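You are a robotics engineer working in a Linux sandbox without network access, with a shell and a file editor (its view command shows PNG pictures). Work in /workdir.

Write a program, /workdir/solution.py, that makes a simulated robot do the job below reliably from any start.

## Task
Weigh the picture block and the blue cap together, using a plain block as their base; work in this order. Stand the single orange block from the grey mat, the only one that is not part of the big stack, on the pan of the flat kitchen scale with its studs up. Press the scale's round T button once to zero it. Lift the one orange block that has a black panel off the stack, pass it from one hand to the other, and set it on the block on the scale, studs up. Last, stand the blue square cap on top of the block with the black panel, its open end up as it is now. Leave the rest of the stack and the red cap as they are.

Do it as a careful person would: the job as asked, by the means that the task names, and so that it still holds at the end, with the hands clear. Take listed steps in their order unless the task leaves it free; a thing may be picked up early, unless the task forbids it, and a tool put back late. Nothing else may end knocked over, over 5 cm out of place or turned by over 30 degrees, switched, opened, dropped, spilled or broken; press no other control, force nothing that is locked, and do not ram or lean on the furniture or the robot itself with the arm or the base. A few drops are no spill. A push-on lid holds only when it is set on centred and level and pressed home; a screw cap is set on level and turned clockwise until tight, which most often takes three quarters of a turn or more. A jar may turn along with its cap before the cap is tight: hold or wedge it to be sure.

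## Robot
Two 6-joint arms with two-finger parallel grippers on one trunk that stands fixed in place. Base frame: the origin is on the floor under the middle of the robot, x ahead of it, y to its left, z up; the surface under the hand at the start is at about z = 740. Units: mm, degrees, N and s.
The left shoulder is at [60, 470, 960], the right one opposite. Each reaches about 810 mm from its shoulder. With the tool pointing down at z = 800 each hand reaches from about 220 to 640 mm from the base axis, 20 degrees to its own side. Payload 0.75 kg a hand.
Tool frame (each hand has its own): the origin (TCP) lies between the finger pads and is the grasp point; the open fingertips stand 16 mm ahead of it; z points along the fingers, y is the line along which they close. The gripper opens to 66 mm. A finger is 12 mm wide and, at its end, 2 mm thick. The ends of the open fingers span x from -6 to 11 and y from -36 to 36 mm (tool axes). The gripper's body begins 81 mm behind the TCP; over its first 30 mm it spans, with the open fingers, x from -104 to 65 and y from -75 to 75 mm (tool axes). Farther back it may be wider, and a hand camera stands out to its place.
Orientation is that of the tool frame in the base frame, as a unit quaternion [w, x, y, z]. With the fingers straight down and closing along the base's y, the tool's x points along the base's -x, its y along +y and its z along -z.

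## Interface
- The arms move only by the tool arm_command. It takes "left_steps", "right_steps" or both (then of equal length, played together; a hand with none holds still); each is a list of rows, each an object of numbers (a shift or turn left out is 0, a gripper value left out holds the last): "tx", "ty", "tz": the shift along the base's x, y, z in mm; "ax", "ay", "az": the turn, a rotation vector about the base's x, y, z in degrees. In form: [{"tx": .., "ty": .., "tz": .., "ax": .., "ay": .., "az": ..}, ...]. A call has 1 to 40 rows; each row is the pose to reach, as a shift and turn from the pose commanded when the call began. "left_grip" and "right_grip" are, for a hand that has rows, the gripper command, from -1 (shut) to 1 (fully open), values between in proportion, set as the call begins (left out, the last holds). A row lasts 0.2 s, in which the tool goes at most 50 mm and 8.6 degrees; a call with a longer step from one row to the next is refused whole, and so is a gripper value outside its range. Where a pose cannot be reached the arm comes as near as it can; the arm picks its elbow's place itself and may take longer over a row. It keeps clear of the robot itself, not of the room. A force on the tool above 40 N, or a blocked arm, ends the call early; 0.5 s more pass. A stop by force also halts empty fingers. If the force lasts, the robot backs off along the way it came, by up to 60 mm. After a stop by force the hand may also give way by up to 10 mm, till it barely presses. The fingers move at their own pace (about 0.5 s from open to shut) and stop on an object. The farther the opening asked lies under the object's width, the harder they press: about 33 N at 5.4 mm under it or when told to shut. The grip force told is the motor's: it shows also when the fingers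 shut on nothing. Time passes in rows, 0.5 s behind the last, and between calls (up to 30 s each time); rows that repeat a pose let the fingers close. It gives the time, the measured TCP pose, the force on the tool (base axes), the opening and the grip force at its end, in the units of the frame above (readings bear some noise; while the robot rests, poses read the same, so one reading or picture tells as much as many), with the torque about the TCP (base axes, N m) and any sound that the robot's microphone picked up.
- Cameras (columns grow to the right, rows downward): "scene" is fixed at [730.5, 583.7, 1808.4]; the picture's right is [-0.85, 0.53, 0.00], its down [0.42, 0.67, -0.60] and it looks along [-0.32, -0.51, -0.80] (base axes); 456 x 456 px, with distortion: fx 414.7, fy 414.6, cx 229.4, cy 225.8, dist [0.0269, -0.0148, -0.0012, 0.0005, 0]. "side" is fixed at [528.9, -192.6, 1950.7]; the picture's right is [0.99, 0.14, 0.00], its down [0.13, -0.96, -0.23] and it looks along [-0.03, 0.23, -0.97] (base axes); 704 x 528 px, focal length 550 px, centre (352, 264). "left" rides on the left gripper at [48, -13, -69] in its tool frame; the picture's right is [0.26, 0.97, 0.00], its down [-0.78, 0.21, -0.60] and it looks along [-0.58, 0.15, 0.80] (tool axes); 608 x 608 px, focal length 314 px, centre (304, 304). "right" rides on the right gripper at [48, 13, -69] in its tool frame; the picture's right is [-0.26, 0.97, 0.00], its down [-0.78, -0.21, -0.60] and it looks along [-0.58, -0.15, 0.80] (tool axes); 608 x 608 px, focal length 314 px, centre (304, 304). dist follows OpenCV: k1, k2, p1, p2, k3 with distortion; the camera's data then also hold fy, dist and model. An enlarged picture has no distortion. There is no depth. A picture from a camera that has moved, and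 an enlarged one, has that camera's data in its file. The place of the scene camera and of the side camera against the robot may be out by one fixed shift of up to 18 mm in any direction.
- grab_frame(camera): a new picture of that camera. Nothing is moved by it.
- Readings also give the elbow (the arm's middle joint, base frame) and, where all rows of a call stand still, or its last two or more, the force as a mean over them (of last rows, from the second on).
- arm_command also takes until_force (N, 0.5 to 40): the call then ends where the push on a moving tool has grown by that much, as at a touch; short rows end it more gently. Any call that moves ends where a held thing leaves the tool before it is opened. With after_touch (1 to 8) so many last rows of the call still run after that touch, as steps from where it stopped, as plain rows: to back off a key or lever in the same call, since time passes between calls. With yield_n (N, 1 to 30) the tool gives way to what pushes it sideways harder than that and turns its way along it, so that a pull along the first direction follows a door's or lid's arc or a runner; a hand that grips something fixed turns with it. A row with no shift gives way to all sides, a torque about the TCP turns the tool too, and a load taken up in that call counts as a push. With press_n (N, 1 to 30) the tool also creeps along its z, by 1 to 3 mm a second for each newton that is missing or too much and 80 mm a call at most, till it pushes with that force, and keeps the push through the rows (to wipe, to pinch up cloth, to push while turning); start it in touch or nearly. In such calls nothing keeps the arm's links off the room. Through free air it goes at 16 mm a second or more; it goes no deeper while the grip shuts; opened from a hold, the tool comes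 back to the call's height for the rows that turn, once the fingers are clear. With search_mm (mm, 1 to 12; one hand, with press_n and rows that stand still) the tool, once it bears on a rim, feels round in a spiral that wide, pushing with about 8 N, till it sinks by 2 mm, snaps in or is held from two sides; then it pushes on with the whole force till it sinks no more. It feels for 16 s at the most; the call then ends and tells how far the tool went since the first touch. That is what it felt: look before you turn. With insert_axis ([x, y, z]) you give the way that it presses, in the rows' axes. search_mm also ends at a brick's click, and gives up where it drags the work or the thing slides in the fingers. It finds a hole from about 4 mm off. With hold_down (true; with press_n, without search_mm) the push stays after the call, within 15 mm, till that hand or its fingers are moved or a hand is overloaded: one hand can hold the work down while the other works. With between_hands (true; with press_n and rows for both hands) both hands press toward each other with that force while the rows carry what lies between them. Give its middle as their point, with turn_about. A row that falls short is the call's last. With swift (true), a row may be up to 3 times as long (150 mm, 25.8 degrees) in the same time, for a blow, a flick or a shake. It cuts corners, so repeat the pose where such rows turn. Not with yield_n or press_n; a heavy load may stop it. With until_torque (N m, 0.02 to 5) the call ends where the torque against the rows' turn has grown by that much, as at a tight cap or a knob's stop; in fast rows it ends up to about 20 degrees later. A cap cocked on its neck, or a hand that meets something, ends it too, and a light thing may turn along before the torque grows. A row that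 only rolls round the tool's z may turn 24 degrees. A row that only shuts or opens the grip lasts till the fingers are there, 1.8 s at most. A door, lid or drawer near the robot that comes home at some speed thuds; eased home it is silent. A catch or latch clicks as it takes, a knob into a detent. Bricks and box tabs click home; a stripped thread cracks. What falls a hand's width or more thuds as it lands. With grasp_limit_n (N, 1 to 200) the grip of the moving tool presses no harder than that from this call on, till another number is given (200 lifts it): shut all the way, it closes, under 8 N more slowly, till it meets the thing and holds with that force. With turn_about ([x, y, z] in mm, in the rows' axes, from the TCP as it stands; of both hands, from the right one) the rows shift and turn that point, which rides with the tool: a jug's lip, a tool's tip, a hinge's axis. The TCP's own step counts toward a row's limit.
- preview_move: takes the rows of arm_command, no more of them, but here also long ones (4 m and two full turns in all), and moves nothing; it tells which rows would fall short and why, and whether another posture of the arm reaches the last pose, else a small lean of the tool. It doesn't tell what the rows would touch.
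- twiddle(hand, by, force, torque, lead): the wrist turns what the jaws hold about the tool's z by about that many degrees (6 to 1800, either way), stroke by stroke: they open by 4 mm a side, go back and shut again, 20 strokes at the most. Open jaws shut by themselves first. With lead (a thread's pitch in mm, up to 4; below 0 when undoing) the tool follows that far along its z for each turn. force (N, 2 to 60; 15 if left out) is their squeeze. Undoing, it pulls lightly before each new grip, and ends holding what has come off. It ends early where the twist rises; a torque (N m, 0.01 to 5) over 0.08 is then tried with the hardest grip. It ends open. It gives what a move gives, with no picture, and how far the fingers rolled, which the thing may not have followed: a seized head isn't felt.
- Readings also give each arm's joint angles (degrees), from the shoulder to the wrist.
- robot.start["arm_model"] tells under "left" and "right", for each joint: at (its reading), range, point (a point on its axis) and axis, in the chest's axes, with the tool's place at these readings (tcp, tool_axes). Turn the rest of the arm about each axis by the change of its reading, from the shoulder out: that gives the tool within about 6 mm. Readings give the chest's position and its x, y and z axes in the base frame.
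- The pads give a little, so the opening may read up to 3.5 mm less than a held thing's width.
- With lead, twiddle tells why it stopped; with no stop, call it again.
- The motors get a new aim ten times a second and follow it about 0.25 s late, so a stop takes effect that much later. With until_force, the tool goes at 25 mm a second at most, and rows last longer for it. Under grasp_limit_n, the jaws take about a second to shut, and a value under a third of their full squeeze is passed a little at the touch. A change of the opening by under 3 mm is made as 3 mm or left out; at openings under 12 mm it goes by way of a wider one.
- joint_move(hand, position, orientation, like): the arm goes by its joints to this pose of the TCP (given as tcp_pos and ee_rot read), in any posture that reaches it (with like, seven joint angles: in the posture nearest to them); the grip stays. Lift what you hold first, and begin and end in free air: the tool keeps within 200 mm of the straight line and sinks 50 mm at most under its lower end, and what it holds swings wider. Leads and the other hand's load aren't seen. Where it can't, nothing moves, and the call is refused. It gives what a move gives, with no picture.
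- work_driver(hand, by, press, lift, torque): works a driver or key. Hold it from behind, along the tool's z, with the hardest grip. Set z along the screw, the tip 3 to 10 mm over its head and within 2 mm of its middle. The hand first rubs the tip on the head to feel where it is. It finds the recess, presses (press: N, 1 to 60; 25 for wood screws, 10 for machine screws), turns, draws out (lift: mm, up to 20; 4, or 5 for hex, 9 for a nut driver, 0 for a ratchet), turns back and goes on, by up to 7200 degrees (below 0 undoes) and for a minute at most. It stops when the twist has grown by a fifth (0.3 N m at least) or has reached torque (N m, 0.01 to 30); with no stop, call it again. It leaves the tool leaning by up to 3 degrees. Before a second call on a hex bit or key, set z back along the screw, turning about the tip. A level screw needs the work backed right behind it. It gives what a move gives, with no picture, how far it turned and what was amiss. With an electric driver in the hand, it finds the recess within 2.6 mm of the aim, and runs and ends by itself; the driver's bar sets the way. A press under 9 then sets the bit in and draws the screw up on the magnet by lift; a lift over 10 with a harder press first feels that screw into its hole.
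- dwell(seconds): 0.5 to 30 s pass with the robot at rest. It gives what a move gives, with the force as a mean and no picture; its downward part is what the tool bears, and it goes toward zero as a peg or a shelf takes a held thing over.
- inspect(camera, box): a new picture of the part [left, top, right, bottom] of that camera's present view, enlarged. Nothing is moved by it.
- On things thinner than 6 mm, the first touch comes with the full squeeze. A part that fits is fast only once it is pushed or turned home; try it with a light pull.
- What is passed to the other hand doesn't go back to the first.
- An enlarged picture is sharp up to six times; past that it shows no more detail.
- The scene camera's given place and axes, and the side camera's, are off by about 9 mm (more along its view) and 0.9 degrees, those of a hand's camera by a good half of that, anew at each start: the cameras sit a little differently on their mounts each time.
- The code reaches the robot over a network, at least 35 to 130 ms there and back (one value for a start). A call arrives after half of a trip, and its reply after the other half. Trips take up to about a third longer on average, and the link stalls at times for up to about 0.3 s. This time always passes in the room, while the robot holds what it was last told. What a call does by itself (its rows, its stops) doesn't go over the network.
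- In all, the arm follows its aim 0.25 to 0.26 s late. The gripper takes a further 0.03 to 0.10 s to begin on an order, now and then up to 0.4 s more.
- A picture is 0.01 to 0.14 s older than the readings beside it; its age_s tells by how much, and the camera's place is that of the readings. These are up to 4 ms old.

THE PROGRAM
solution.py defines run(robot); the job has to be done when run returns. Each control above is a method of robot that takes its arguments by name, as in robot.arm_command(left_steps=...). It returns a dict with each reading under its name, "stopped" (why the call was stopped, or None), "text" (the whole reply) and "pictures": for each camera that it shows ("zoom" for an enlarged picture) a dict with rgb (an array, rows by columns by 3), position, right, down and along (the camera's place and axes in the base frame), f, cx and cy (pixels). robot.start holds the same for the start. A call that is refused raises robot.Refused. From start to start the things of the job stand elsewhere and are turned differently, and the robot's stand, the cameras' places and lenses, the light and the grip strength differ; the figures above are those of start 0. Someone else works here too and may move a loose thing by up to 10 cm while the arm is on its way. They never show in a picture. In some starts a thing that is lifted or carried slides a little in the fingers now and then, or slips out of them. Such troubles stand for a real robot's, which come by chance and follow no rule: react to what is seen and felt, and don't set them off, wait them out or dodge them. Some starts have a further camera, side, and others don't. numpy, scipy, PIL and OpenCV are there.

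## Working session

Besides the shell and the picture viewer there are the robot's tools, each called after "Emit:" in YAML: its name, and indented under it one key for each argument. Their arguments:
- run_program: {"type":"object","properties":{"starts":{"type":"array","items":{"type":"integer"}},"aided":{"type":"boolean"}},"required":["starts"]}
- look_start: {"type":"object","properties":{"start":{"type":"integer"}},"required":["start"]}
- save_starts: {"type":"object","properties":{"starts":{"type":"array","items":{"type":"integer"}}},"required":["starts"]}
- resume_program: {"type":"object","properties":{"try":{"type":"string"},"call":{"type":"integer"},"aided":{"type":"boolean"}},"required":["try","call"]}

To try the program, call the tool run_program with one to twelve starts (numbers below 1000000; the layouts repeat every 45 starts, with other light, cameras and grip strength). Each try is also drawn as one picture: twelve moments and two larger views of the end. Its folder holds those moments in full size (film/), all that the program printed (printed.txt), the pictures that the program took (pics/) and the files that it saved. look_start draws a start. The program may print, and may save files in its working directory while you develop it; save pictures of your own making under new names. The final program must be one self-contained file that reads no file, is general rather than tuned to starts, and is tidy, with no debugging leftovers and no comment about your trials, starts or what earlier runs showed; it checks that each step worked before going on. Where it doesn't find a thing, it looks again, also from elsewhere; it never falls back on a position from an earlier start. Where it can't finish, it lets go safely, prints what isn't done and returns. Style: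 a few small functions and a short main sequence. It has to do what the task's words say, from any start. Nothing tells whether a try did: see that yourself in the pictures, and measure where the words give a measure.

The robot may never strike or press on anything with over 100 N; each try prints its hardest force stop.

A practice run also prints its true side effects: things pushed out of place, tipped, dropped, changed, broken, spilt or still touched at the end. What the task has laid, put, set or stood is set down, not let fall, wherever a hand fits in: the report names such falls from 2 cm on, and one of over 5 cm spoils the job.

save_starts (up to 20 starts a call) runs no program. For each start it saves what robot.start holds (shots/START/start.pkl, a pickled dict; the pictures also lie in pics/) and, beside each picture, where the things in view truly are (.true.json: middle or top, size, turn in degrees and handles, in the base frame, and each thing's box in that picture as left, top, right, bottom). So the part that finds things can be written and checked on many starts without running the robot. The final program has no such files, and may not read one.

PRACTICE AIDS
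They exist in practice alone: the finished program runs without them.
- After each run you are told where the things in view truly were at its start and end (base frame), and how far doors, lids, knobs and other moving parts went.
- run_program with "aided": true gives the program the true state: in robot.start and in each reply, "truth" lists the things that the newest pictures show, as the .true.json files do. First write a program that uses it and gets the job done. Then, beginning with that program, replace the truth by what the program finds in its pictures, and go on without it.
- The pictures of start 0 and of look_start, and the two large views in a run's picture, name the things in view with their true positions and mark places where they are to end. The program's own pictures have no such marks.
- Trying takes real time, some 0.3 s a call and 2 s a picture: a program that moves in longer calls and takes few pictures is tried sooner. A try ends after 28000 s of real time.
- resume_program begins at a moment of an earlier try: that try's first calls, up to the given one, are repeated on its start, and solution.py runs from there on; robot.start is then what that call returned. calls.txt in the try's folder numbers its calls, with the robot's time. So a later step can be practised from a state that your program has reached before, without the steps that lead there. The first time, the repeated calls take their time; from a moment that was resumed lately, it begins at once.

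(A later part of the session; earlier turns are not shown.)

```bash
cd /workdir && cat src/f_cell.py && cat src/e_arm.py
```

```text
# ---------------------------------------------------------------- the work cell and looking at it

def aimed(position, heading, lean, roll=0.0):
    """A tool pose that leans from straight down toward a heading."""
    return pose(position, rot("ZYZ", [heading, 180 - lean, roll]))


REST = np.array([0, -50, 100, 0, 110, 0.0])
LOOKOUTS = [("left", aimed((270, 150, 1230), 0, 10)), ("right", aimed((280, -290, 1230), 0, 12)),
            ("right", aimed((340, -190, 1230), 52, 55)), ("left", aimed((330, 330, 1200), -50, 12)),
            ("right", aimed((420, -430, 1180), 40, 15)), ("right", aimed((250, -150, 1200), -10, 0))]
KEEP_CLEAR = 30.0
WHOLE_TABLE = ((180, -630), (900, 630))


class Cell:
    """The robot and what is known about the things around it."""

    def __init__(self, robot):
        self.robot, self.readings, self.clicks, self.tried = robot, robot.start, 0, []
        self.surveyed = self.zeroed = self.passed = False
        self.left, self.right = Arm(self, "left"), Arm(self, "right")
        self.corrections = {name: np.eye(4) for name in robot.start["pictures"] if name not in SHOULDER}
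        self.base = Thing("plain block", add_block(Shape(ORANGE)), hover=55)
        self.picture = Thing("picture block", picture_block_shape(), hover=70)
        self.cap = Thing("blue cap", cap_shape(BLUE), hover=35)
        self.stack, self.red_cap = Thing("stack", stack_shape()), Thing("red cap", cap_shape(RED))
        self.scale, self.stand = Thing("scale", scale_shape()), Thing("stand", stand_shape(), np.eye(4), KEEP_CLEAR)

    def things(self, *without):
        every = (self.base, self.picture, self.stack, self.cap, self.red_cap, self.scale, self.stand)
        return [thing for thing in every if thing.T is not None and thing not in without]

    def missing(self):
        return [thing for thing in (self.picture, self.base, self.scale, self.cap, self.red_cap) if thing.T is None]

    def loose_things(self):
        return self.things(self.stand, self.stack, self.left.held, self.right.held)

    def other(self, arm):
        return self.right if arm is self.left else self.left

    def fixed_view(self, name, point=None, radius=190.0):
        """A picture from a fixed camera, enlarged around a point if one is given; None if it isn't in sight."""
        if point is None:
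            view = View(self.robot.grab_frame(camera=name)["pictures"][name], name)
        else:
            whole = View(self.robot.start["pictures"][name], name)
            pixel, depth = whole.project(apply(inv(self.corrections[name]), point))
            if not whole.sees(pixel):
                return None
            half = np.minimum(radius * whole.f / depth, whole.size.min() / 2 - 1)
            pixel = pixel.clip(half, whole.size - half)
            box = [int(edge) for edge in (*(pixel - half), *(pixel + half))]
            view = View(self.robot.inspect(camera=name, box=box)["pictures"]["zoom"], name)
        view.T = self.corrections[name] @ view.T
        self.left.hide_from(view)
        self.right.hide_from(view)
        return view

    def room(self, arm, path, hull, things, other=None):
        """The least clearance of an arm along a path; the other arm stands as it is unless its posture is given."""
        centres, radii = arm.balls(path, hull)
        second = self.other(arm)
        theirs, their_radii = second.balls(second.q if other is None else other, gripper_hull(OPEN))
        between = (cdist(centres, theirs) - radii[:, None] - their_radii).min()
        return min(between - KEEP_CLEAR / 2, clearance(centres, radii, things))

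    def travel(self, arm, goal):
        """Takes an empty hand to a posture, by way of raised ones where things are in the way."""
        start, hull, things = arm.q, gripper_hull(arm.width), self.things()
        leave, arrive = (np.r_[q[0], -15, 70, q[3:]] for q in (start, goal))
        routes = [(start, *vias, goal) for vias in ([], [arrive], [leave], [leave, arrive])]
        enough = min(self.room(arm, [start, goal], hull, things) - 3, 35)
        rooms = [min(self.room(arm, sweep(*route), hull, things), enough) for route in routes]
        note("travel", arm.hand, rooms, enough)
        if max(rooms) < min(enough, 5) and goal is not REST:
            raise Setback(f"the {arm.hand} arm has no free way")
        for q in sweep(*routes[np.argmax(rooms)], degrees=60)[1:]:
            try:
                arm.swing(q)
            except self.robot.Refused:
                arm.follow(sweep(arm.q, q))
        arm.error = np.eye(4)

    def park(self, arm):
        if np.abs(arm.q - REST).max() > 10 and not arm.held:
            self.travel(arm, REST)


def register(view, things):
    """Turns a view so that the known things lie where it shows them."""
    turns = []
    for thing in things:
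        score, T = search([thing], view, around(thing, 90), thing.T[2, 3], [yaw_of(thing.T)])
        if score > 0.55:
            sight = thing.middle - view.T[:3, 3]
            turns.append(np.cross(unit(sight + T[:3, 3] - thing.T[:3, 3]), unit(sight)))
    if turns:
        view.T = stepped(view.T, np.r_[0, 0, 0, np.degrees(np.median(turns, 0))])


def around(thing, distance):
    return thing.T[:2, 3] - distance, thing.T[:2, 3] + distance


def places(cell, thing):
    """Where a thing may stand: regions, levels and yaws."""
    nearly_square = np.arange(-20, 21, 4)
    if thing is cell.scale:
        return [(((180, -360), (630, 450)), TABLE, nearly_square)]
    if thing is cell.picture and cell.stack.T is None:
        return [(((540, 60), (900, 600)), STACK_FOOT, nearly_square)]
    yaws = {cell.base: np.arange(0, 180, 6), cell.picture: np.arange(0, 360, 6)}.get(thing, np.arange(0, 90, 9))
    supports = {cell.base: [(cell.scale, SCALE_HEIGHT)], cell.cap: [(cell.picture, STUD_TOP)],
                cell.picture: [(cell.stack, 0), (cell.stack, 25), (cell.base, BODY), (cell.base, STUD_TOP)]}
    return [(WHOLE_TABLE, TABLE, yaws)] + [(around(support, 90), support.T[2, 3] + height, yaws)
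                                           for support, height in supports.get(thing, []) if cell.surveyed
                                           and support.T is not None]


def room_at(cell, thing, T, *supports):
    """The clearance around the sides of a thing at a pose."""
    return clearance(apply(T, np.maximum(bulk(thing), (-np.inf, -np.inf, 40))), 0, cell.things(thing, *supports))


def locate(cell, things, views, slack, guesses, reach):
    """Fits from the best guess at the first pose in `slack`; returns the share of each outline that is met."""
    results, given = [], {item: item.T for item in slack}
    for span, guess in product((reach, 2 * reach), guesses):
        for item, T in (given | {next(iter(slack)): guess}).items():
            item.T = T
        shares = [share * (count > 20) for share, count in fit(things, views, slack, cell.things(), span)]
        results.append((sum(shares[:2]) - 0.05 * bool(results), shares, {item: item.T for item in slack}))
        if shares[0] > 0.75:
            break
    _, shares, poses = max(results, key=lambda result: result[0])
    for item, T in poses.items():
        item.T = T
    note("locate", things[0], [r[1][0] for r in results])
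    return shares


def confirm(cell, thing, views, guesses):
    """Looks for a thing near some poses; its place is unknown if it is at none of them."""
    if not guesses or locate(cell, [thing], views, {thing: RESTING}, guesses, 12)[0] < 0.6:
        thing.T = None


def recheck(cell, thing, views):
    """Keeps a thing's pose if the views show it there, else looks where it has lately been."""
    known = thing.T
    confirm(cell, thing, views, [known] + thing.haunts[:-3:-1])
    note("recheck", thing, thing.T is not None and step_between(known, thing.T))
    if thing.T is None:
        thing.haunts.append(known)
    elif max(gap(known, thing.T)) < 5:
        thing.T = known


def find(cell, thing, view):
    """Searches a view for a thing; at first the picture block is sought together with its stack."""
    group = [thing, cell.stack] if thing is cell.picture and cell.stack.T is None else [thing]
    confirm(cell, thing, [view], thing.haunts[:-4:-1])
    if thing.T is not None:
        return
    finds = {}
    for region, level, yaws in places(cell, thing):
        score, T = search(group, view, region, level, yaws)
        if score > 0.62 and room_at(cell, thing, T, *group) > -20:
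            finds[score] = shift(z=level - T[2, 3]) @ T
    if cell.surveyed:
        confirm(cell, thing, [view], [finds[score] for score in sorted(finds, reverse=True)])
    elif finds:
        for member in group:
            member.T = finds[max(finds)]


def find_missing(cell, view):
    for thing in cell.missing():
        find(cell, thing, view)


def look_out(cell, arm, T):
    """Searches from a lookout of a hand; returns the view, and its pose as it was given."""
    cell.travel(arm, trace(arm.hand, [T], REST)[0])
    view = arm.view()
    given = view.T
    register(view, cell.loose_things())
    fit(cell.loose_things(), [view], {view: HAND_CAMERA}, cell.things(), 12)
    find_missing(cell, view)
    cell.park(arm)
    return view, given


def fit_map(cell, found, given):
    """Fits newly found things and the views to one another; the first fit also corrects the fixed cameras."""
    views = list(given)
    fixed = [] if cell.surveyed else [view for view in views if view.camera not in SHOULDER]
    slack = dict.fromkeys(found, RESTING * (5, 5, 1, 1, 1, 1)) | dict.fromkeys(fixed, FIXED_CAMERA)
    slack |= {view: HAND_CAMERA for view in views if view.camera in SHOULDER}
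    for reach in (35, 12):
        shares = fit(cell.loose_things(), views, slack, cell.things(), reach, given)
        if not cell.surveyed:
            cell.stack.T = cell.picture.T
    note("map", views, cell.loose_things(), cell, shares, [t.T[:3, 3] for t in cell.loose_things()])
    for thing, (share, _) in zip(cell.loose_things(), shares):
        if thing in found and share < 0.55:
            thing.T = None
    for view in fixed:
        cell.corrections[view.camera] = view.T @ inv(given[view]) @ cell.corrections[view.camera]


def survey(cell):
    """Checks the known things and finds the others, with the fixed cameras and from as many lookouts as it takes."""
    views = [cell.fixed_view(name) for name in sorted(cell.corrections, reverse=True)]
    given = {view: view.T for view in views}
    for thing in cell.loose_things():
        recheck(cell, thing, views)
    sought = cell.missing()
    for view in views:
        if not cell.surveyed:
            register(view, cell.loose_things())
        find_missing(cell, view)
    for number, (hand, T) in enumerate(LOOKOUTS):
        arm = getattr(cell, hand)
        if (cell.missing() or number < 2 and not cell.surveyed) and not arm.held:
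            given.update([look_out(cell, arm, T)])
    found = [thing for thing in sought if thing.T is not None]
    if found:
        fit_map(cell, found, given)
    needed = [thing.name for thing in cell.missing() if thing is not cell.red_cap]
    if needed:
        for thing in cell.things(cell.stand) if not cell.surveyed else ():
            thing.T = None
        raise Setback("not found standing: " + ", ".join(needed))
    cell.surveyed = True


def sight(cell, arm, things, reach=25.0):
    """Measures the hand's true pose against things that its camera sees."""
    view = arm.view()
    guesses = [view.T @ pose(rotation=rot("xy", turn)) for turn in ((0, 0), (4, 0), (-4, 0), (0, 4), (0, -4))]
    share = locate(cell, things, [view], {view: HAND_CAMERA}, guesses, reach)[0]
    distance, angle = gap(guesses[0], view.T)
    note("sight", view, things, cell, share, 99, step_between(guesses[0], view.T))
    if share < 0.55 or distance > 40 or angle > 15:
        raise Setback(f"the {things[0].name} is not where it was")
    arm.place_by(view)


def watch(cell, thing, supports, witness=None, holder=None):
    """Measures a thing against its supports with the fixed cameras and a free hand's camera."""
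    point = np.mean([each.middle for each in [thing, *supports[:1]]], 0)
    views = [view for view in (cell.fixed_view(name, point) for name in cell.corrections) if view]
    slack = {view: FIXED_CAMERA / 3 for view in views if supports}
    if witness:
        views.append(witness.view())
        slack[views[-1]] = HAND_CAMERA
        fit(cell.loose_things(), views[-1:], {views[-1]: HAND_CAMERA}, cell.things(), 30)
    before, guesses = thing.T, [thing.T]
    if holder:
        guesses += [holder.T @ pose(rotation=rot("y", sag)) @ holder.hold for sag in (12, -12, 24, -24)]
    shares = locate(cell, [thing] + supports, views, {thing: LOOSE if holder else RESTING} | slack, guesses, 30)
    note("watch", views, [thing] + supports, cell, shares, step_between(before, thing.T), tilt_of(thing.T))
    for each, share in zip([thing] + supports[:1], shares):
        if share < 0.45:
            thing.T = before
            raise Setback(f"the {each.name} is not seen where it should be")
    if witness:
        witness.place_by(views[-1])
    if holder:
        holder.hold = inv(holder.T) @ thing.T
# ---------------------------------------------------------------- an arm

FRICTION = np.array([0.17, 1.0, 0.38, 0.25, 0.33, 0.25])
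ROW_KEYS = ("tx", "ty", "tz", "ax", "ay", "az")


class Setback(Exception):
    """Something did not go as planned."""


class Arm:
    """One arm. Its true tool pose is the pose that is read, times an error that its camera measures."""

    def __init__(self, cell, hand):
        self.cell, self.hand = cell, hand
        self.signs = np.array([-1, 1, 1, -1, 1, -1]) if hand == "left" else np.ones(6)
        self.error, self.lead = np.eye(4), np.zeros(6)
        self.held, self.hold, self.held_width = None, None, 0.0
        self.mount, self.mount_share = None, -1.0
        self.find_mount(cell.robot.start["pictures"][hand])

    def reading(self, name):
        return self.cell.readings[f"{self.hand}_{name}"]

    @property
    def read_pose(self):
        w, x, y, z = self.reading("ee_rot")
        return pose(self.reading("tcp_pos"), Rotation.from_quat([x, y, z, w]).as_matrix())

    @property
    def T(self):
        return self.read_pose @ self.error

    @property
    def width(self):
        return self.reading("gripper_width")

    @property
    def q(self):
        q = np.delete(self.reading("joint angles"), 2) * self.signs
        exact = trace(self.hand, [self.read_pose], q)[0]
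        return exact if np.abs(exact - q).max() < 5 else q

    def check(self, reply):
        """Takes in the reply to a move; it is a setback if the load was lost or the move was stopped."""
        self.cell.readings, stopped = reply, reply["stopped"]
        self.cell.clicks += "click" in reply["text"]
        if self.held:
            self.held.T = self.T @ self.hold
            if self.width < 0.6 * self.held_width or "left the tool" in (stopped or ""):
                lost, self.held = self.held, None
                note("lost", lost, lost.T[:3, 3], self.width, self.held_width, stopped)
                lost.T = lost.haunts[-1]
                raise Setback(f"the {lost.name} slipped out of the {self.hand} hand")
        if stopped:
            self.lead = np.zeros(6)
            raise Setback(f"the {self.hand} arm was stopped: {stopped}")

    def command(self, steps, **options):
        rows = [dict(zip(ROW_KEYS, map(float, step))) for step in steps]
        self.check(self.cell.robot.arm_command(**{f"{self.hand}_steps": rows}, **options))

    def swing(self, q):
        """Goes to a posture by the joints."""
        T = links_at(self.hand, q)[1][0]
        turn, like = np.roll(Rotation.from_matrix(T[:3, :3]).as_quat(), 1), np.insert(q * self.signs, 2, 0)
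        self.check(self.cell.robot.joint_move(hand=self.hand, position=T[:3, 3].tolist(), orientation=turn.tolist(),
                                              like=like.tolist()))
        self.lead = np.clip(q - self.q, -FRICTION, FRICTION)

    def play(self, path):
        """Plays joint angles as rows, each joint led by as much as its friction holds it back."""
        aims = [path[0] + self.lead]
        for before, q in zip(path, path[1:]):
            self.lead = np.clip(self.lead + 6 * (q - before), -FRICTION, FRICTION)
            aims.append(q + self.lead)
        poses = straight(*links_at(self.hand, aims)[1], mm=45, degrees=8)
        for first in range(0, len(poses) - 1, 40):
            self.command([step_between(poses[first], T) for T in poses[first + 1:first + 41]])
        distance, angle = gap(self.read_pose, links_at(self.hand, path[-1])[1][0])
        if distance > 35 or angle > 12:
            raise Setback(f"the {self.hand} arm fell short by {distance:.0f} mm and {angle:.0f} degrees")

    def follow(self, path):
        """Follows joint angles; rows can't take the wrist through its flat posture, so there the joints swing."""
        flat = np.flatnonzero(np.abs(path[:, 4]) < 12)
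        if len(flat) and path[0, 4] * path[-1, 4] < 0:
            self.play(path[:flat[0] + 1])
            self.swing(path[flat[-1]])
            path = np.vstack([self.q, path[flat[-1]:]])
        self.play(path)

    def postures(self, T):
        """Both sets of joint angles for a true tool pose."""
        return joints_at(self.hand, T @ inv(self.error))[0]

    def line(self, q, *poses, mm=30.0):
        """Joint angles that take the tool from a posture straight through true poses."""
        read = [links_at(self.hand, q)[1][0]] + [T @ inv(self.error) for T in poses]
        return trace(self.hand, straight(*read, mm=mm, degrees=mm / 5), q)

    def balls(self, path, hull):
        return arm_balls(self.hand, path, np.c_[apply(self.error, hull[:, :3]), hull[:, 3]])

    def glide(self, *poses, mm=20.0):
        self.play(self.line(self.q, *poses, mm=mm))

    def settle(self, T, tolerance=1.0, mm=20.0):
        """Goes straight to a true pose and corrects until the readings agree with it."""
        for _ in range(5):
            distance, angle = gap(self.T, T)
            if distance < tolerance and angle < tolerance:
                return
            self.glide(T, mm=mm)

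    def open(self, width=OPEN):
        self.held = None
        self.command([np.zeros(6)], **{f"{self.hand}_grip": 2 * width / OPEN - 1})

    def view(self):
        """A picture from the hand's camera, placed by where it sees the fingers."""
        picture = self.cell.robot.grab_frame(camera=self.hand)["pictures"][self.hand]
        if self.width > OPEN - 2 and self.mount_share < 0.9:
            self.find_mount(picture)
        view = View(picture, self.hand)
        view.T = self.T @ self.mount
        fingers = gripper_hull(self.width)[:32, :3]
        for side in (-1, 1):
            view.hide(apply(self.T, fingers[side * fingers[:, 1] >= self.width / 2]), 1.0)
        self.cell.other(self).hide_from(view)
        return view

    def place_by(self, view):
        """Takes the tool's true pose from its camera's fitted view."""
        self.error = inv(self.read_pose) @ view.T @ inv(self.mount)

    def hide_from(self, view):
        """Leaves this arm's fingers, gripper, forearm and upper arm out of a view."""
        centres, radii = self.balls(self.q, gripper_hull(self.width))
        for part in (slice(42), slice(32, -6), slice(-7, None)):
            view.hide(centres[part], radii[part] + 5)
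        view.hide(np.array([centres[-6], SHOULDER[self.hand]]), 45.0)

    def find_mount(self, picture):
        """Finds the camera's true place on the hand from the outline of the open fingers."""
        view = View(picture, self.hand)
        given, view.T = inv(self.read_pose) @ view.T, np.eye(4)
        shape = finger_shape(OPEN, given)
        for start in np.vstack([np.zeros(3)] + [size * np.eye(3) for size in (5, -5, 10, -10)]):
            fingers = Thing("fingers", shape, shift(*start))
            share = fit([fingers], [view], {fingers: [4, 4, 4, 0.35, 0.35, 0.35]}, reach=8)[0][0]
            if share > self.mount_share:
                self.mount, self.mount_share = given @ inv(fingers.T), share
```

```bash
cd /workdir && cat src/a_geom.py src/b_shapes.py src/d_kin.py
```

```text
"""Weigh the picture block and the blue cap on a plain block that stands on the scale.

Units are mm and degrees; poses are 4 x 4 matrices in the robot's base frame.
A thing's frame has its origin in the middle of its foot, z up and x along its length.
"""
from collections import namedtuple
from contextlib import suppress
from functools import cache, partial
from itertools import dropwhile, product

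import cv2
import numpy as np
from scipy.spatial.distance import cdist
from scipy.spatial.transform import Rotation

# ---------------------------------------------------------------- geometry

inv, norm = np.linalg.inv, np.linalg.norm


def rot(axes, angles):
    return Rotation.from_euler(axes, angles, degrees=True).as_matrix()


def pose(position=(0, 0, 0), rotation=np.eye(3)):
    T = np.eye(4)
    T[:3, :3], T[:3, 3] = rotation, position
    return T


def shift(x=0.0, y=0.0, z=0.0):
    return pose((x, y, z))


def upright(position, yaw):
    return pose(position, rot("z", yaw))


def yaw_of(T):
    return np.degrees(np.arctan2(T[1, 0], T[0, 0]))


def tilt_of(T):
    return np.degrees(np.arccos(np.clip(T[..., 2, 2], -1, 1)))


def apply(T, points):
    return np.asarray(points, float) @ T[:3, :3].T + T[:3, 3]


def unit(v):
    return v / np.maximum(norm(v, axis=-1, keepdims=True), 1e-9)


def step_between(A, B):
    """Shift and rotation vector, in base axes, that take pose A to pose B."""
    turn = Rotation.from_matrix(B[:3, :3] @ A[:3, :3].T).as_rotvec(degrees=True)
    return np.r_[B[:3, 3] - A[:3, 3], turn]


def stepped(A, step):
    return pose(A[:3, 3] + step[:3], Rotation.from_rotvec(step[3:], degrees=True).as_matrix() @ A[:3, :3])


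def gap(A, B):
    """Distance and angle between two poses."""
    step = step_between(A, B)
    return norm(step[:3]), norm(step[3:])


# ---------------------------------------------------------------- shapes of the things

TABLE = 740.0
LENGTH, WIDTH, BODY, STUD_TOP, STUD_X = 203.0, 101.0, 102.0, 127.0, 50.8
CAP_SIDE, CAP_HEIGHT, CAP_WALL = 86.0, 94.0, 9.0
SCALE_HEIGHT = 18.0
PAN, DISPLAY, BUTTON = (18.0, 0.0, 18.0), (-86.0, 0.0, 18.0), (-86.0, -55.0, 21.0)
STACK_FOOT = TABLE + 57.0 + BODY
ORANGE, BLUE, RED, GREEN, DARKER, ANY = range(6)


class Shape:
    """Rounded, tapered boxes and flat marks, with sample points along their edges."""

    def __init__(self, colour):
        self.colour = colour
        self.planes, self.corners = np.zeros((0, 6, 4)), np.zeros((0, 8, 3))
        self.edges = np.zeros((0, 16))

    def add_edge(self, a, b, face, other, radius, colour, mark, spacing):
        count = max(2, int(norm(b - a) / spacing))
        points = a + np.outer((np.arange(count) + 0.5) / count, b - a)
        owner = -1 if mark else len(self.planes)
        rest = np.r_[unit(b - a), face, other, radius, colour, mark, owner]
        self.edges = np.vstack([self.edges, np.c_[points, np.tile(rest, (count, 1))]])

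    def add_box(self, foot, base, top, height, radius, spacing=5.0):
        """A box from a rectangle `base` around `foot` up to a rectangle `top`."""
        ring = np.array([(1, 1), (-1, 1), (-1, -1), (1, -1)])
        v = np.vstack([np.c_[ring * (np.array(size) / 2 - radius), [z] * 4]
                       for size, z in ((base, radius), (top, height - radius))]) + foot
        faces = [(3, 2, 1, 0), (4, 5, 6, 7)] + [(i, (i + 1) % 4, (i + 1) % 4 + 4, i + 4) for i in range(4)]
        normals = [unit(np.cross(v[f[1]] - v[f[0]], v[f[2]] - v[f[1]])) for f in faces]
        for i, j in product(range(6), repeat=2):
            shared = sorted(set(faces[i]) & set(faces[j]))
            if i < j and len(shared) == 2 and spacing:
                self.add_edge(*v[shared], normals[i], normals[j], radius, self.colour, False, spacing)
        planes = [np.r_[n, n @ v[f[0]] + 0.8 * radius] for n, f in zip(normals, faces)]
        self.planes = np.concatenate([self.planes, [planes]])
        self.corners = np.concatenate([self.corners, [v + radius * np.sign(v - v.mean(0))]])
        return self

    def add_mark(self, points, facing, colour, spacing=4.0):
        """A line on a face; seen from outside, `colour` lies on its left."""
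        points = np.array(points, float)
            self.add_edge(a, b, facing, unit(np.cross(b - a, facing)), 0.0, colour, True, spacing)
        return self


def add_block(shape, x=0.0, y=0.0, z=0.0, spacing=5.0):
    shape.add_box((x, y, z), (LENGTH, WIDTH), (LENGTH, WIDTH), BODY, 3.0, spacing)
    for side in (-1, 1):
        shape.add_box((x + side * STUD_X, y, z + BODY - 5), (57.5, 57.5), (48.5, 48.5), STUD_TOP - BODY + 5, 5.0,
                      spacing * 0.7)
    return shape


def picture_block_shape():
    """The black panel covers most of the -y face and a strip of the top."""
    near, far, strip, face = -92.5, 79.5, -30.5, -WIDTH / 2
    shape = add_block(Shape(ORANGE))
    x, y, z = shape.edges[:, :3].T
    shape.edges = shape.edges[~((x > near - 3) & (x < far + 3) & (y < face + 5) & (z < BODY))]
    shape.add_mark([(near, face + 3, BODY), (near, strip, BODY), (far, strip, BODY), (far, face + 3, BODY)],
                   (0, 0, 1), ORANGE, 3.0)
    return shape.add_mark([(far, face, BODY - 3), (far, face, 4), (near, face, 4), (near, face, BODY - 3)],
                          (0, -1, 0), ORANGE)


def stack_shape():
    """The blocks around the picture block, in its frame."""
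    shape = Shape(ORANGE)
    for row, column, level in product(range(4), range(2), range(2)):
        if not (level == 0 and (column == 1 and row < 2 or row == 0)):
            add_block(shape, column * (LENGTH + 2), row * (WIDTH + 2), -level * BODY, 10.0)
    return shape.add_box((102, 660, -160), (410, 600), (410, 600), 390, 0, 0)


def stand_shape():
    """The robot's own stand: its plate, the arms' feet and the mast."""
    shape = Shape(ANY).add_box((-70, 0, TABLE), (470, 1240), (470, 1240), 62, 0, 0)
    for foot, side, height in (((60, 470), 130, 230), ((60, -470), 130, 230), ((-237, 0), 90, 1200)):
        shape.add_box((*foot, TABLE), (side, side), (side, side), height, 0, 0)
    return shape


def cap_shape(colour):
    return Shape(colour).add_box((0, 0, 0), (CAP_SIDE,) * 2, (CAP_SIDE,) * 2, CAP_HEIGHT, 2.5, 4.0)


def scale_shape():
    shape = Shape(ANY).add_box((0, 0, 0), (200, 150), (200, 150), SCALE_HEIGHT - 3, 1.0, 0)
    rim = [(sx * 88 + 20 * np.cos(a), sy * 64 + 20 * np.sin(a), SCALE_HEIGHT - 1)
           for k, (sx, sy) in enumerate([(1, 1), (-1, 1), (-1, -1), (1, -1)])
           for a in np.radians(90 * k + np.array([0, 30, 60, 90]))]
    window = [np.add(DISPLAY, (x, y, 0)) for x, y in [(12, 30), (-12, 30), (-12, -30), (12, -30), (12, 30)]]
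    disc = [np.add(BUTTON, (9 * np.cos(a), 9 * np.sin(a), -1.5)) for a in np.linspace(0, 2 * np.pi, 17)]
    shape.add_mark(rim + rim[:1], (0, 0, 1), ANY, 8.0)
    return shape.add_mark(window, (0, 0, 1), GREEN, 3.0).add_mark(disc, (0, 0, 1), DARKER)


def finger_lines(width):
    """The outline of the two fingers as their camera sees it, in the tool frame."""
    line = np.array([(18.6, 22.0, -30), (9.26, 1.6, 16), (8.9, 0.05, 16), (-0.4, 0, 16), (-16.8, 4.4, -30)])
    line[:, 1] += width / 2
    return line, line[::-1] * (1, -1, 1)


def finger_shape(width, mount):
    """The fingers' outline in the frame of a camera on this mount."""
    shape = Shape(ANY)
    for line in finger_lines(width):
        line = apply(inv(mount), line)
        for a, b in zip(line, line[1:]):
            if norm(b - a) > 3:
                shape.add_mark([a, b], -unit(a + b), ANY, 2.0 if norm(b - a) > 20 else 1.0)
    return shape


class Thing:
    """A shape at a pose, if that is known. The arms keep `margin` farther from it.

    Carried, it hovers `hover` above its places. Its haunts are where it stood or was being taken."""

    def __init__(self, name, shape, T=None, margin=0.0, hover=0.0):
        self.name, self.shape, self.T, self.margin, self.hover = name, shape, T, margin, shift(z=hover)
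        self.haunts = []

    @property
    def middle(self):
        return apply(self.T, self.shape.corners[0].mean(0))



# ---------------------------------------------------------------- kinematics and clearance

SHOULDER = {"left": np.array([60, 470, 960.0]), "right": np.array([60, -470, 960.0])}
UPPER_ARM, FOREARM, HAND, CRANK = 305.9, 300.0, 199.7, 11.25
LOWEST, HIGHEST = np.array([(-175, -104, 18, -175, -105, -175), (175, 70, 178, 175, 126, 175)])
FINGERTIP = np.array([4.5, 0, 16])
OPEN = 66.0


def links_at(hand, q):
    """Elbow positions and tool poses for rows of joint angles."""
    q = np.atleast_2d(q)
    upper, lower = (rot("ZY", np.c_[q[:, 0], q[:, 1] + pitch]) for pitch in (CRANK, q[:, 2]))
    elbow, T = SHOULDER[hand] + UPPER_ARM * upper[..., 2], np.tile(np.eye(4), (len(q), 1, 1))
    T[:, :3, :3] = lower @ rot("ZYZ", q[:, 3:])
    T[:, :3, 3] = elbow + FOREARM * lower[..., 2] + HAND * T[:, :3, 2]
    return elbow, T


def joints_at(hand, poses):
    """Both sets of joint angles for each tool pose; out of reach, the arm is stretched straight."""
    T = np.reshape(poses, (-1, 4, 4))
    wrist = T[:, :3, 3] - HAND * T[:, :3, 2] - SHOULDER[hand]
    span, azimuth = norm(wrist, axis=1), np.arctan2(wrist[:, 1], wrist[:, 0])
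    pitch = np.arccos(wrist[:, 2] / span)
    rise, fall = (np.arccos(np.clip((a * a + span ** 2 - b * b) / (2 * a * span), -1, 1))
                  for a, b in ((UPPER_ARM, FOREARM), (FOREARM, UPPER_ARM)))
    M = rot("ZY", np.degrees(np.c_[azimuth, pitch + fall])).transpose(0, 2, 1) @ T[:, :3, :3]
    q = np.degrees(np.c_[azimuth, pitch - rise, rise + fall, np.arctan2(M[:, 1, 2], M[:, 0, 2]),
                         np.arccos(M[:, 2, 2].clip(-1, 1)), np.arctan2(M[:, 2, 1], -M[:, 2, 0])])
    q += (0, -CRANK, CRANK, 0, 0, 0)
    return np.stack([q, (q * (1, 1, 1, 1, -1, 1) + (180, 180, 180, 0, 180, 0)) % 360 - 180], 1)


def leeway(q):
    """Degrees left to the nearest joint limit."""
    return np.minimum(q - LOWEST, HIGHEST - q).min(-1)


def straight(*poses, mm=20.0, degrees=4.0):
    """Poses at short intervals along straight lines through the given ones."""
    line = [poses[0]]
    for A, B in zip(poses, poses[1:]):
        step = step_between(A, B)
        count = int(max(norm(step[:3]) / mm, norm(step[3:]) / degrees)) + 1
        line += [stepped(A, step * k / count) for k in range(1, count + 1)]
    return line


def trace(hand, poses, q):
    """Joint angles along the poses, going on from q without a flip of the wrist."""
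    path = []
    for pair in joints_at(hand, poses):
        pair = q + (pair - q + 180) % 360 - 180
        q = pair[np.abs(pair - q).sum(1).argmin()]
        path.append(q)


def sweep(*postures, degrees=3.0):
    """Joint angles at short intervals through the given postures."""
    legs = [np.linspace(a, b, int(np.abs(b - a).max() / degrees) + 2)[1:] for a, b in zip(postures, postures[1:])]
    return np.vstack([postures[0]] + legs)


@cache
def gripper_hull(width):
    """Balls (x, y, z, radius) that outline the gripper in the tool frame."""
    sections = [(16, -0.4, 9.3, 0, 2), (-5, -8, 13.5, 2, 10), (-30, -17, 19, 4, 22), (-50, -26, 31, 6, 24)]
    fingers = [(x, side * (width / 2 + y), z, 0.5) for z, *edges in sections
               for x, y, side in product(edges[:2], edges[2:], (-1, 1))]
    rail = product((-14, 14), np.linspace(-63, 63, 5), [-96], [16])
    cameras = [(55, -13, -77, 12), (55, 13, -77, 12), (-55, 0, -118, 18), (-88, 0, -114, 27)]
    return np.array([*fingers, *rail, *cameras, *product([0], [0], (-140, -170, -200), [42])])


def arm_balls(hand, q, hull):
    """The balls of a hull and of the forearm in the base frame, for rows of joint angles."""
    elbow, T = links_at(hand, q)
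    wrist = T[:, :3, 3] - HAND * T[:, :3, 2]
    forearm = np.linspace(elbow, wrist, 6, endpoint=False, axis=1)
    centres = np.concatenate([hull[:, :3] @ T[:, :3, :3].transpose(0, 2, 1) + T[:, None, :3, 3], forearm], 1)
    return centres.reshape(-1, 3), np.tile(np.r_[hull[:, 3], [40] * 6], len(T))


def bulk(thing):
    """Points spread through a thing's main box, in its frame."""
    corners = thing.shape.corners[0]
    return np.array(list(product(*(np.linspace(a, b, int((b - a) / 35) + 2)
                                   for a, b in zip(corners.min(0), corners.max(0))))))


def clearance(centres, radii, things, enough=40.0):
    """The least distance from balls to the table and the things, up to `enough`; mere points need no margin."""
    radii = np.broadcast_to(radii, len(centres))
    least = min(enough, (centres[:, 2] - radii).min() - TABLE)
    for thing in things:
        local, sizes = apply(inv(thing.T), centres), radii + thing.margin * (radii > 0)
        for planes, corners in zip(thing.shape.planes, thing.shape.corners):
            beyond = np.maximum(corners.min(0) - local, local - corners.max(0))
            near = beyond.max(1) < sizes + least
            if near.any():
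                depth = (local[near] @ planes[:, :3].T - planes[:, 3]).max(1)
                outside = norm(beyond[near].clip(0), axis=1)
                least = min(least, (np.where(outside > 0, np.maximum(depth, outside), depth) - sizes[near]).min())
    return least
```

```bash
cd /workdir && cat src/c_vision.py; cat t13.py; cat st.py; cat x_noside.py; cat ed.py
```

```text
# ---------------------------------------------------------------- pictures and model fitting

RESTING = np.array([40, 40, 1.0, 0.1, 0.1, 15])
LOOSE = np.array([25, 25, 25, 12, 12, 12.0])
FIXED_CAMERA = np.array([7, 7, 9, 0.6, 0.6, 0.6])
HAND_CAMERA = np.array([8, 8, 8, 3, 3, 3.0])


def ramp(x, low, high):
    return np.clip((x - low) / (high - low), 0, 1)


def membership(rgb, colour):
    """How surely pixels have one of the things' colours, from 0 to 1."""
    r, g, b = np.moveaxis(rgb, -1, 0)
    if colour == GREEN:
        return ramp(g - (r + b) / 2, -5, 20)
    if colour == BLUE:
        return ramp((b - 0.75 * g - 0.25 * r) / (b + 25), 0.13, 0.29)
    hue, saturation = (g - b) / np.maximum(r - b, 1), (r - b) / (r + 20)
    if colour == RED:
        return ramp(saturation, 0.25, 0.45) * ramp(-hue, -0.25, -0.15)
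    glare = ramp(r, 225, 250)
    return ramp(saturation + 0.33 * glare, 0.5, 0.66) * ramp(hue, 0.15, 0.27) * ramp(r, 45, 75)


class View:
    """An undistorted picture with its camera's pose."""

    def __init__(self, picture, camera):
        rgb = np.ascontiguousarray(picture["rgb"])
        self.camera, self.f = camera, picture["f"]
        self.centre = np.array([picture["cx"], picture["cy"]]) - 0.5
        if picture.get("dist") is not None:
            K = np.array([[self.f, 0, self.centre[0]], [0, self.f, self.centre[1]], [0, 0, 1]])
            given = K * [[1, 1, 1], [1, picture.get("fy", self.f) / self.f, 1], [1, 1, 1]]
            maps = cv2.initUndistortRectifyMap(given, np.array(picture["dist"], float), None, K, rgb.shape[1::-1],
                                               cv2.CV_32FC1)
            rgb = cv2.remap(rgb, *maps, cv2.INTER_CUBIC, borderMode=cv2.BORDER_REPLICATE)
        self.rgb = cv2.GaussianBlur(rgb.astype(np.float32), (0, 0), 0.8)
        self.size = np.array(rgb.shape[1::-1])
        axes = np.array([picture["right"], picture["down"], picture["along"]], float).T
        self.T = pose(picture["position"], Rotation.from_matrix(axes).as_matrix())
        self.free = np.ones(rgb.shape[:2], np.float32)

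    def project(self, points):
        local = apply(inv(self.T), points)
        return self.f * local[..., :2] / np.maximum(local[..., 2:], 1.0) + self.centre, local[..., 2]

    def on_level(self, pixel, z):
        ray = self.T[:3, :3] @ np.r_[(np.asarray(pixel) - self.centre) / self.f, 1]
        return self.T[:3, 3] + ray * (z - self.T[2, 3]) / min(ray[2], -1e-3)

    def sees(self, pixels, margin=2):
        inside = np.all((pixels > margin) & (pixels < self.size - 1 - margin), axis=-1)
        return inside & (sample(self.free, pixels) > 0.5)

    def hide(self, centres, radii):
        """Leaves out the part of the picture that a convex body, spanned by balls, covers."""
        pixels, depth = self.project(centres)
        circle = rot("z", np.arange(0, 360, 30)[:, None])[:, :2, 0]
        rims = (pixels[:, None] + (radii * self.f / depth)[:, None, None] * circle)[depth > 10]
        if len(rims):
            cv2.fillConvexPoly(self.free, cv2.convexHull(np.rint(rims.reshape(-1, 2)).astype(np.int32)), 0)


def sample(image, pixels):
    grid = np.clip(pixels, -1e4, 1e4).astype(np.float32).reshape(-1, pixels.shape[-2] if pixels.ndim > 1 else 1, 2)
    values = cv2.remap(image, grid, None, cv2.INTER_LINEAR, borderMode=cv2.BORDER_REPLICATE)
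    return values.reshape(pixels.shape[:-1] + image.shape[2:])


def ray_entries(thing, eye, points):
    """For each ray and each box of the thing: where the ray enters it (1 is at the point), else infinity."""
    back, planes = inv(thing.T), thing.shape.planes
    start = apply(back, eye)
    speed = np.einsum("nk,bpk->nbp", apply(back, points) - start, planes[..., :3])
    at = (planes[..., 3] - planes[..., :3] @ start) / np.where(np.abs(speed) < 1e-9, 1e-9, speed)
    enter, leave = np.where(speed < 0, at, -np.inf).max(-1), np.where(speed >= 0, at, np.inf).min(-1)
    return np.where((enter < leave) & (leave > 0), enter, np.inf)


def outline(thing, view, scene, cropped=True):
    """Visible outline points of a thing (in its frame), their outward normals in the picture and their colours."""
    e, eye = thing.shape.edges, apply(inv(thing.T), view.T[:3, 3])
    sight, mark = unit(eye - e[:, :3]), e[:, 14] > 0
    first, second = np.sum(e[:, 6:9] * sight, 1), np.sum(e[:, 9:12] * sight, 1)
    keep = np.where(mark, first > 0.15, first * second < 0)
    e, sight, mark = e[keep], sight[keep], mark[keep]
    out = unit(np.cross(e[:, 3:6], sight))
    out *= np.sign(np.sum(out * (e[:, 9:12] + e[:, 6:9] * ~mark[:, None]), 1))[:, None]
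    local = e[:, :3] + out * e[:, 12:13]
    points, beside = apply(thing.T, local), apply(thing.T, local + 2.0 * out * ~mark[:, None])
    if not len(e):
        return local, np.zeros((0, 2)), e[:, 13]
    pixels, depth = view.project(points)
    keep = (depth > 20) & (view.sees(pixels) | (not cropped))
    for other in scene:
        entry = ray_entries(other, view.T[:3, 3], beside)
        if other is thing:
            entry[e[:, 15:16] == np.arange(entry.shape[1])] = np.inf
        blends = ~mark & (other.shape.colour == thing.shape.colour)
        keep &= entry.min(1, initial=np.inf) >= np.where(blends, np.inf, 1 - 3 / depth.clip(20))
    along = view.project(apply(thing.T, local + e[:, 3:6]))[0] - pixels
    normal = unit(along[:, ::-1] * (1, -1))
    normal *= np.sign(np.sum(normal * (view.project(apply(thing.T, local + out))[0] - pixels), 1))[:, None]
    return local[keep], normal[keep], e[keep, 13]


def edge_profiles(view, pixels, normals, colours, reach):
    """How much each place within `reach` pixels along the normals looks like the expected edge."""
    across = np.arange(-reach - 3, reach + 4)
    grid = pixels[:, None] + across[:, None] * normals[:, None]
    sideways = 1.5 * normals[:, None, ::-1] * (1, -1)
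    rgb = sum(sample(view.rgb, grid + k * sideways) for k in (-1, 0, 1)) / 3
    change = rgb[:, 4:-2] - rgb[:, 2:-4]
    strength = norm(change, axis=-1)
    for colour in np.unique(colours):
        rows = colours == colour
        if colour == DARKER:
            strength[rows] *= change[rows].sum(-1) > 0
        elif colour != ANY:
            member = membership(rgb[rows], colour)
            strength[rows] *= ramp(member[:, :-6] - member[:, 6:], 0.15, 0.5)
    usable = view.sees(grid, 0)
    return strength * usable[:, :-6] * usable[:, 6:]


def common_offset(profiles, normals, reach):
    """The shift of the whole outline that most of the edge points agree with."""
    votes = cv2.dilate(np.minimum(profiles, 25).astype(np.float32), np.ones((1, reach // 6 * 2 + 1)))
    votes = cv2.blur(votes, (reach // 6 * 2 + 1, 1))
    steps = np.linspace(-reach, reach, 31)
    shifts = np.array([s for s in product(steps, steps) if norm(s) <= reach])
    index = np.rint(shifts @ normals.T + reach).astype(int).clip(0, 2 * reach)
    total = votes[np.arange(len(normals)), index].sum(1)
    return shifts[np.argmax(total * (1 - 0.15 * norm(shifts, axis=1) / reach))]


def match_edges(thing, view, scene, reach_mm, vote):
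    """Outline points, their normals, where their edges were found and whether they were."""
    local, normals, colours = outline(thing, view, scene)
    if len(local) < 6:
        return None
    pixels, depth = view.project(apply(thing.T, local))
    reach = int(np.clip(reach_mm * view.f / np.median(depth), 3, 110))
    profiles = edge_profiles(view, pixels, normals, colours, reach)
    expected = normals @ common_offset(profiles, normals, reach) if vote else np.zeros(len(local))
    distance = (np.arange(-reach, reach + 1) - expected[:, None]) / (reach * (0.3 if vote else 0.7) + 1)
    peaks = np.zeros_like(profiles)
    middle = profiles[:, 1:-1]
    peaks[:, 1:-1] = middle * ((middle >= profiles[:, :-2]) & (middle >= profiles[:, 2:]) & (middle > 7))
    merit = np.sqrt(peaks) * np.exp(-0.5 * distance ** 2)
    best, rows = merit.argmax(1).clip(1, 2 * reach - 1), np.arange(len(local))
    a, b, c = (profiles[rows, best + k] for k in (-1, 0, 1))
    offset = best - reach + 0.5 * (a - c) / np.minimum(a - 2 * b + c, -1e-6)
    found = merit[rows, best] > 0.5
    return local, normals, pixels + np.where(found, offset, 0)[:, None] * normals, found


def edge_errors(thing, view, match):
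    """Distances in mm from the outline to its edges, and how they change as the thing or the view moves."""
    local, normals, edges, _ = match
    points = apply(thing.T, local)
    pixels, depth = view.project(points)
    error = np.sum((pixels - edges) * normals, 1) * depth / view.f
    push = np.c_[normals, -np.sum(normals * (pixels - view.centre), 1) / view.f] @ view.T[:3, :3].T
    by_thing, by_view = (np.c_[push, np.radians(np.cross(points - T[:3, 3], push))] for T in (thing.T, view.T))
    return error, np.hypot(0.5, depth / view.f), by_thing, -by_view


def fit(things, views, slack, scene=(), reach=25.0, anchors=()):
    """Adjusts the poses in `slack` (thing or view: spread) until the outlines lie on the pictures' edges.

    Returns for each thing the share of its outline that was met, and the number of points that did."""
    scene = list(things) + [t for t in scene if t not in things]
    column = {item: slice(6 * i, 6 * i + 6) for i, item in enumerate(slack)}
    before = {item: item.T for item in slack} | dict(anchors)
    weight = np.concatenate([np.asarray(s, float) ** -2 for s in slack.values()]) if slack else None
    for stage, span in enumerate([reach, max(reach / 2, 4), max(reach / 4, 3), 3.5, 2.5]):
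        matches = [(t, v, match_edges(t, v, scene, span, stage == 0 and reach > 6)) for t in things for v in views]
        matches = [m for m in matches if m[2] is not None]
        for tolerance in np.geomspace(span, max(span / 5, 0.7), 5) if slack else ():
            H = np.diag(weight)
            g = weight * np.concatenate([step_between(before[item], item.T) for item in slack])
            for thing, view, match in matches:
                error, noise, *rates = edge_errors(thing, view, match)
                J = np.zeros((len(error), len(g)))
                for item, rate in zip((thing, view), rates):
                    if item in slack:
                        J[:, column[item]] = rate
                spread = np.maximum(tolerance, noise)
                w = 0.3 * match[3] / (1 + (error / spread) ** 2) ** 2 / np.maximum(noise, tolerance / 3) ** 2
                H, g = H + J.T @ (J * w[:, None]), g + J.T @ (w * error)
            step = -np.linalg.solve(H, g)
            for item in slack:
                item.T = stepped(item.T, step[column[item]])
    met = {thing: [] for thing in things}
    for thing, view, match in matches:
        error, noise = edge_errors(thing, view, match)[:2]
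        met[thing].extend(match[3] & (np.abs(error) < 0.8 + noise))
    return [(np.mean(m) if m else 0.0, int(np.sum(m))) for m in met.values()]


def edge_maps(view, colour, spread):
    """For 16 directions: how clearly an edge of this colour faces that way within `spread` pixels."""
    field = view.rgb.mean(2) / 12 if colour in (ANY, DARKER) else membership(view.rgb, colour) * 3
    gx, gy = (cv2.Sobel(field, cv2.CV_32F, *order, scale=-1 / 4) * view.free for order in ((1, 0), (0, 1)))
    size, kernel, maps = np.hypot(gx, gy) + 1e-6, np.ones((2 * spread + 1,) * 2), []
    for angle in np.arange(16) * np.pi / 8:
        agreement = (gx * np.float32(np.cos(angle)) + gy * np.float32(np.sin(angle))) / size
        agreement = np.abs(agreement) if colour == ANY else agreement
        maps.append(cv2.dilate(ramp(agreement, 0.85, 0.96) * ramp(size, 0.3, 1.0), kernel))
    return np.pad(maps, ((0, 0), (1, 1), (1, 1)))


def search(group, view, region, level, yaws, tile=90.0, step=6.0):
    """The score and upright pose of the best match, between two corners, for things that share one frame."""
    shape, low, high = group[0].shape, *np.array(region, float)
    centres = [np.r_[xy, level] for xy in product(*map(np.arange, low + tile / 2, high + tile / 2, (tile, tile)))]
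    heights = np.arange(-36, 37, 12) if view.camera in ("left", "right") else [0]
    offsets = np.array(list(product(*[np.arange(-tile / 2, tile / 2, step)] * 2, heights)))
    spread = int(np.clip(0.6 * step * view.f / norm(view.T[:3, 3] - np.mean(centres, 0)), 1, 8))
    maps = {colour: edge_maps(view, colour, spread) for colour in np.unique(shape.edges[:, 13])}
    coloured = view.free if shape.colour == ANY else view.free * membership(view.rgb, shape.colour)
    coloured, best = cv2.blur(coloured, (16 * spread,) * 2), (0.0, None)
    for centre in centres:
        middles, depth = view.project(centre + offsets + shape.corners[-1].mean(0))
        likely = offsets[(depth > 50) & view.sees(middles) & (sample(coloured, middles) > 0.1)]
        for yaw in yaws if len(likely) else ():
            trials = [Thing(thing.name, thing.shape, upright(centre, yaw)) for thing in group]
            outlines = [outline(trial, view, trials, cropped=trial is not trials[0]) for trial in trials]
            local, normals, colours = map(np.concatenate, zip(*outlines))
            pixels = view.project(apply(trials[0].T, local) + likely[:, None])[0]
            u, v = np.moveaxis((pixels + 1.5).clip(0, view.size + 1).astype(int), -1, 0)
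            facing = np.rint(np.arctan2(normals[:, 1], normals[:, 0]) * 8 / np.pi).astype(int) % 16
            scores = sum(maps[c][facing[colours == c], v[:, colours == c], u[:, colours == c]].sum(1) for c in maps)
            if scores.max() > best[0] * max(len(local), 20):
                best = scores.max() / max(len(local), 20), upright(centre + likely[scores.argmax()], yaw)
    return best


from dev import *
import time,copy
def note(*a): pass
class R: pass
def fake(s):
    r=R();r.start=copy.copy(load(s));cell=Cell(r);T=fulltruth(s)
    rd=dict(r.start);cell.readings=rd
    for h in ('left','right'):
        P=links_at(h,REST)[1][0];rd[h+'_tcp_pos']=P[:3,3];rd[h+'_ee_rot']=np.roll(Rotation.from_matrix(P[:3,:3]).as_quat(),1)
        rd[h+'_joint angles']=np.insert(REST,2,0)
    cell.base.T,cell.picture.T,cell.stack.T,cell.cap.T,cell.red_cap.T,cell.scale.T=T['block'],T['star'],T['star'],T['blue'],T['red'],T['pan']
    return cell
def gname(g):
    lean=np.degrees(np.arccos(-g[2,2]));return '%s%d%s'%('s' if abs(g[0,1])>.5 else 'a',round(lean),'u' if g[2,0]>.01 else 'd' if g[2,0]<-.01 else '')
def pn(p): return 'NONE' if p.arm is None else '%.1f %s %s'%(p.cost,p.arm.hand[0],gname(p.grasp))
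def zs(c,p):
    q=p.arm.line(p.start,*approach(c.picture.T@p.grasp)[1:])[-1]
    k,path=way_across(c,p.arm,c.picture,p.grasp,q,lifted(c,c.picture),p.goal)
    return ' z%s'%((links_at('left',path)[1]@inv(p.grasp))[::len(path)//7+1,2,3].astype(int)-740)
if __name__=='__main__':
  for s in range(int(sys.argv[1]),int(sys.argv[2])):
    c=fake(s);t0=time.time();o='%2d'%s
    p=plan_relay(c,[c.left,c.right],c.base,block_grasps(),base_goals(c));o+=' base '+pn(p)
    if p.sequel: o+=' via %s %d '%(p.goal[:2,3],yaw_of(p.goal))+pn(p.sequel);p=p.sequel
    c.base.T=p.goal;o+=' %s %d (%.0fs)'%(np.round(apply(inv(c.scale.T),p.goal[:3,3])-PAN)[:2].astype(int),yaw_of(p.goal)%180,time.time()-t0)
    p=plan_press(c);o+=' | press '+pn(p);t0=time.time()
    G=c.base.T@shift(z=BODY);GG=np.array([G,G@upright((0,0,0),180)]);p=plan_offer(c,GG);o+=' | pass '+pn(p)
    if p.arm: o+=zs(c,p)+' %s %d '%(p.goal[:3,3].astype(int),yaw_of(p.goal))+pn(plan_taking(c,p.goal,p.grasp,GG))+' (%.0fs)'%(time.time()-t0)
    c.picture.T=G;t0=time.time()
    goals=columns((G@upright((0,0,STUD_TOP),y),0) for y in range(0,360,15))
    p=plan_relay(c,[c.left,c.right],c.cap,cap_grasps(),goals);o+=' | cap '+pn(p)+(' via' if p.sequel else '')+' (%.0fs)'%(time.time()-t0)
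    print(o,flush=True)
import sys,re,glob,numpy as np
for d in sorted(sum((glob.glob('runs/%s*'%a) for a in sys.argv[1:]),[])):
    L=open(d+'/log.txt').read().split('\n');o={}
    w=[float(re.search(r'\(([\d.]+)',l)[1]) for l in L if ' watch ' in l]
    s=[float(re.search(r' (\d\.\d\d) \d+ \[',l)[1]) for l in L if ' sight ' in l]
    t=[int(re.search(r'tilt (\d+)',l)[1]) for l in L if ' truth ' in l and 'tilt None' not in l]
    g=[l.split()[2] for l in L if ' gripped ' in l]
    tr=[min(float(x) for x in [max(map(float,re.search(r'\((.*)\)',l)[1].split()))]) for l in L if ' travel ' in l]
    print(d[5:],'watch',sorted(w)[:3],'sight',sorted(s)[:2],'tilt',sorted(t)[-3:],'grip',' '.join(g),'room',min(tr),'setb',sum('SETBACK' in l for l in L),[l.split()[-1] for l in L if ' cpu ' in l])
_run2=run
def run(robot):
    class P:
        def __getattr__(s,k): return getattr(robot,k)
    p=P();p.start=dict(robot.start);p.start['pictures']={k:v for k,v in robot.start['pictures'].items() if k!='side'}
    global true_things
    true_things=lambda r:robot.grab_frame(camera='side').get('truth',[]) if 'truth' in robot.start else []
    _run2(p)
def sub(f,a,b,n=1):
    f='/workdir/src/'+f if '/' not in f else f
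    s=open(f).read(); assert a in s,(f,a); open(f,'w').write(s.replace(a,b) if n==0 else s.replace(a,b,n))
```

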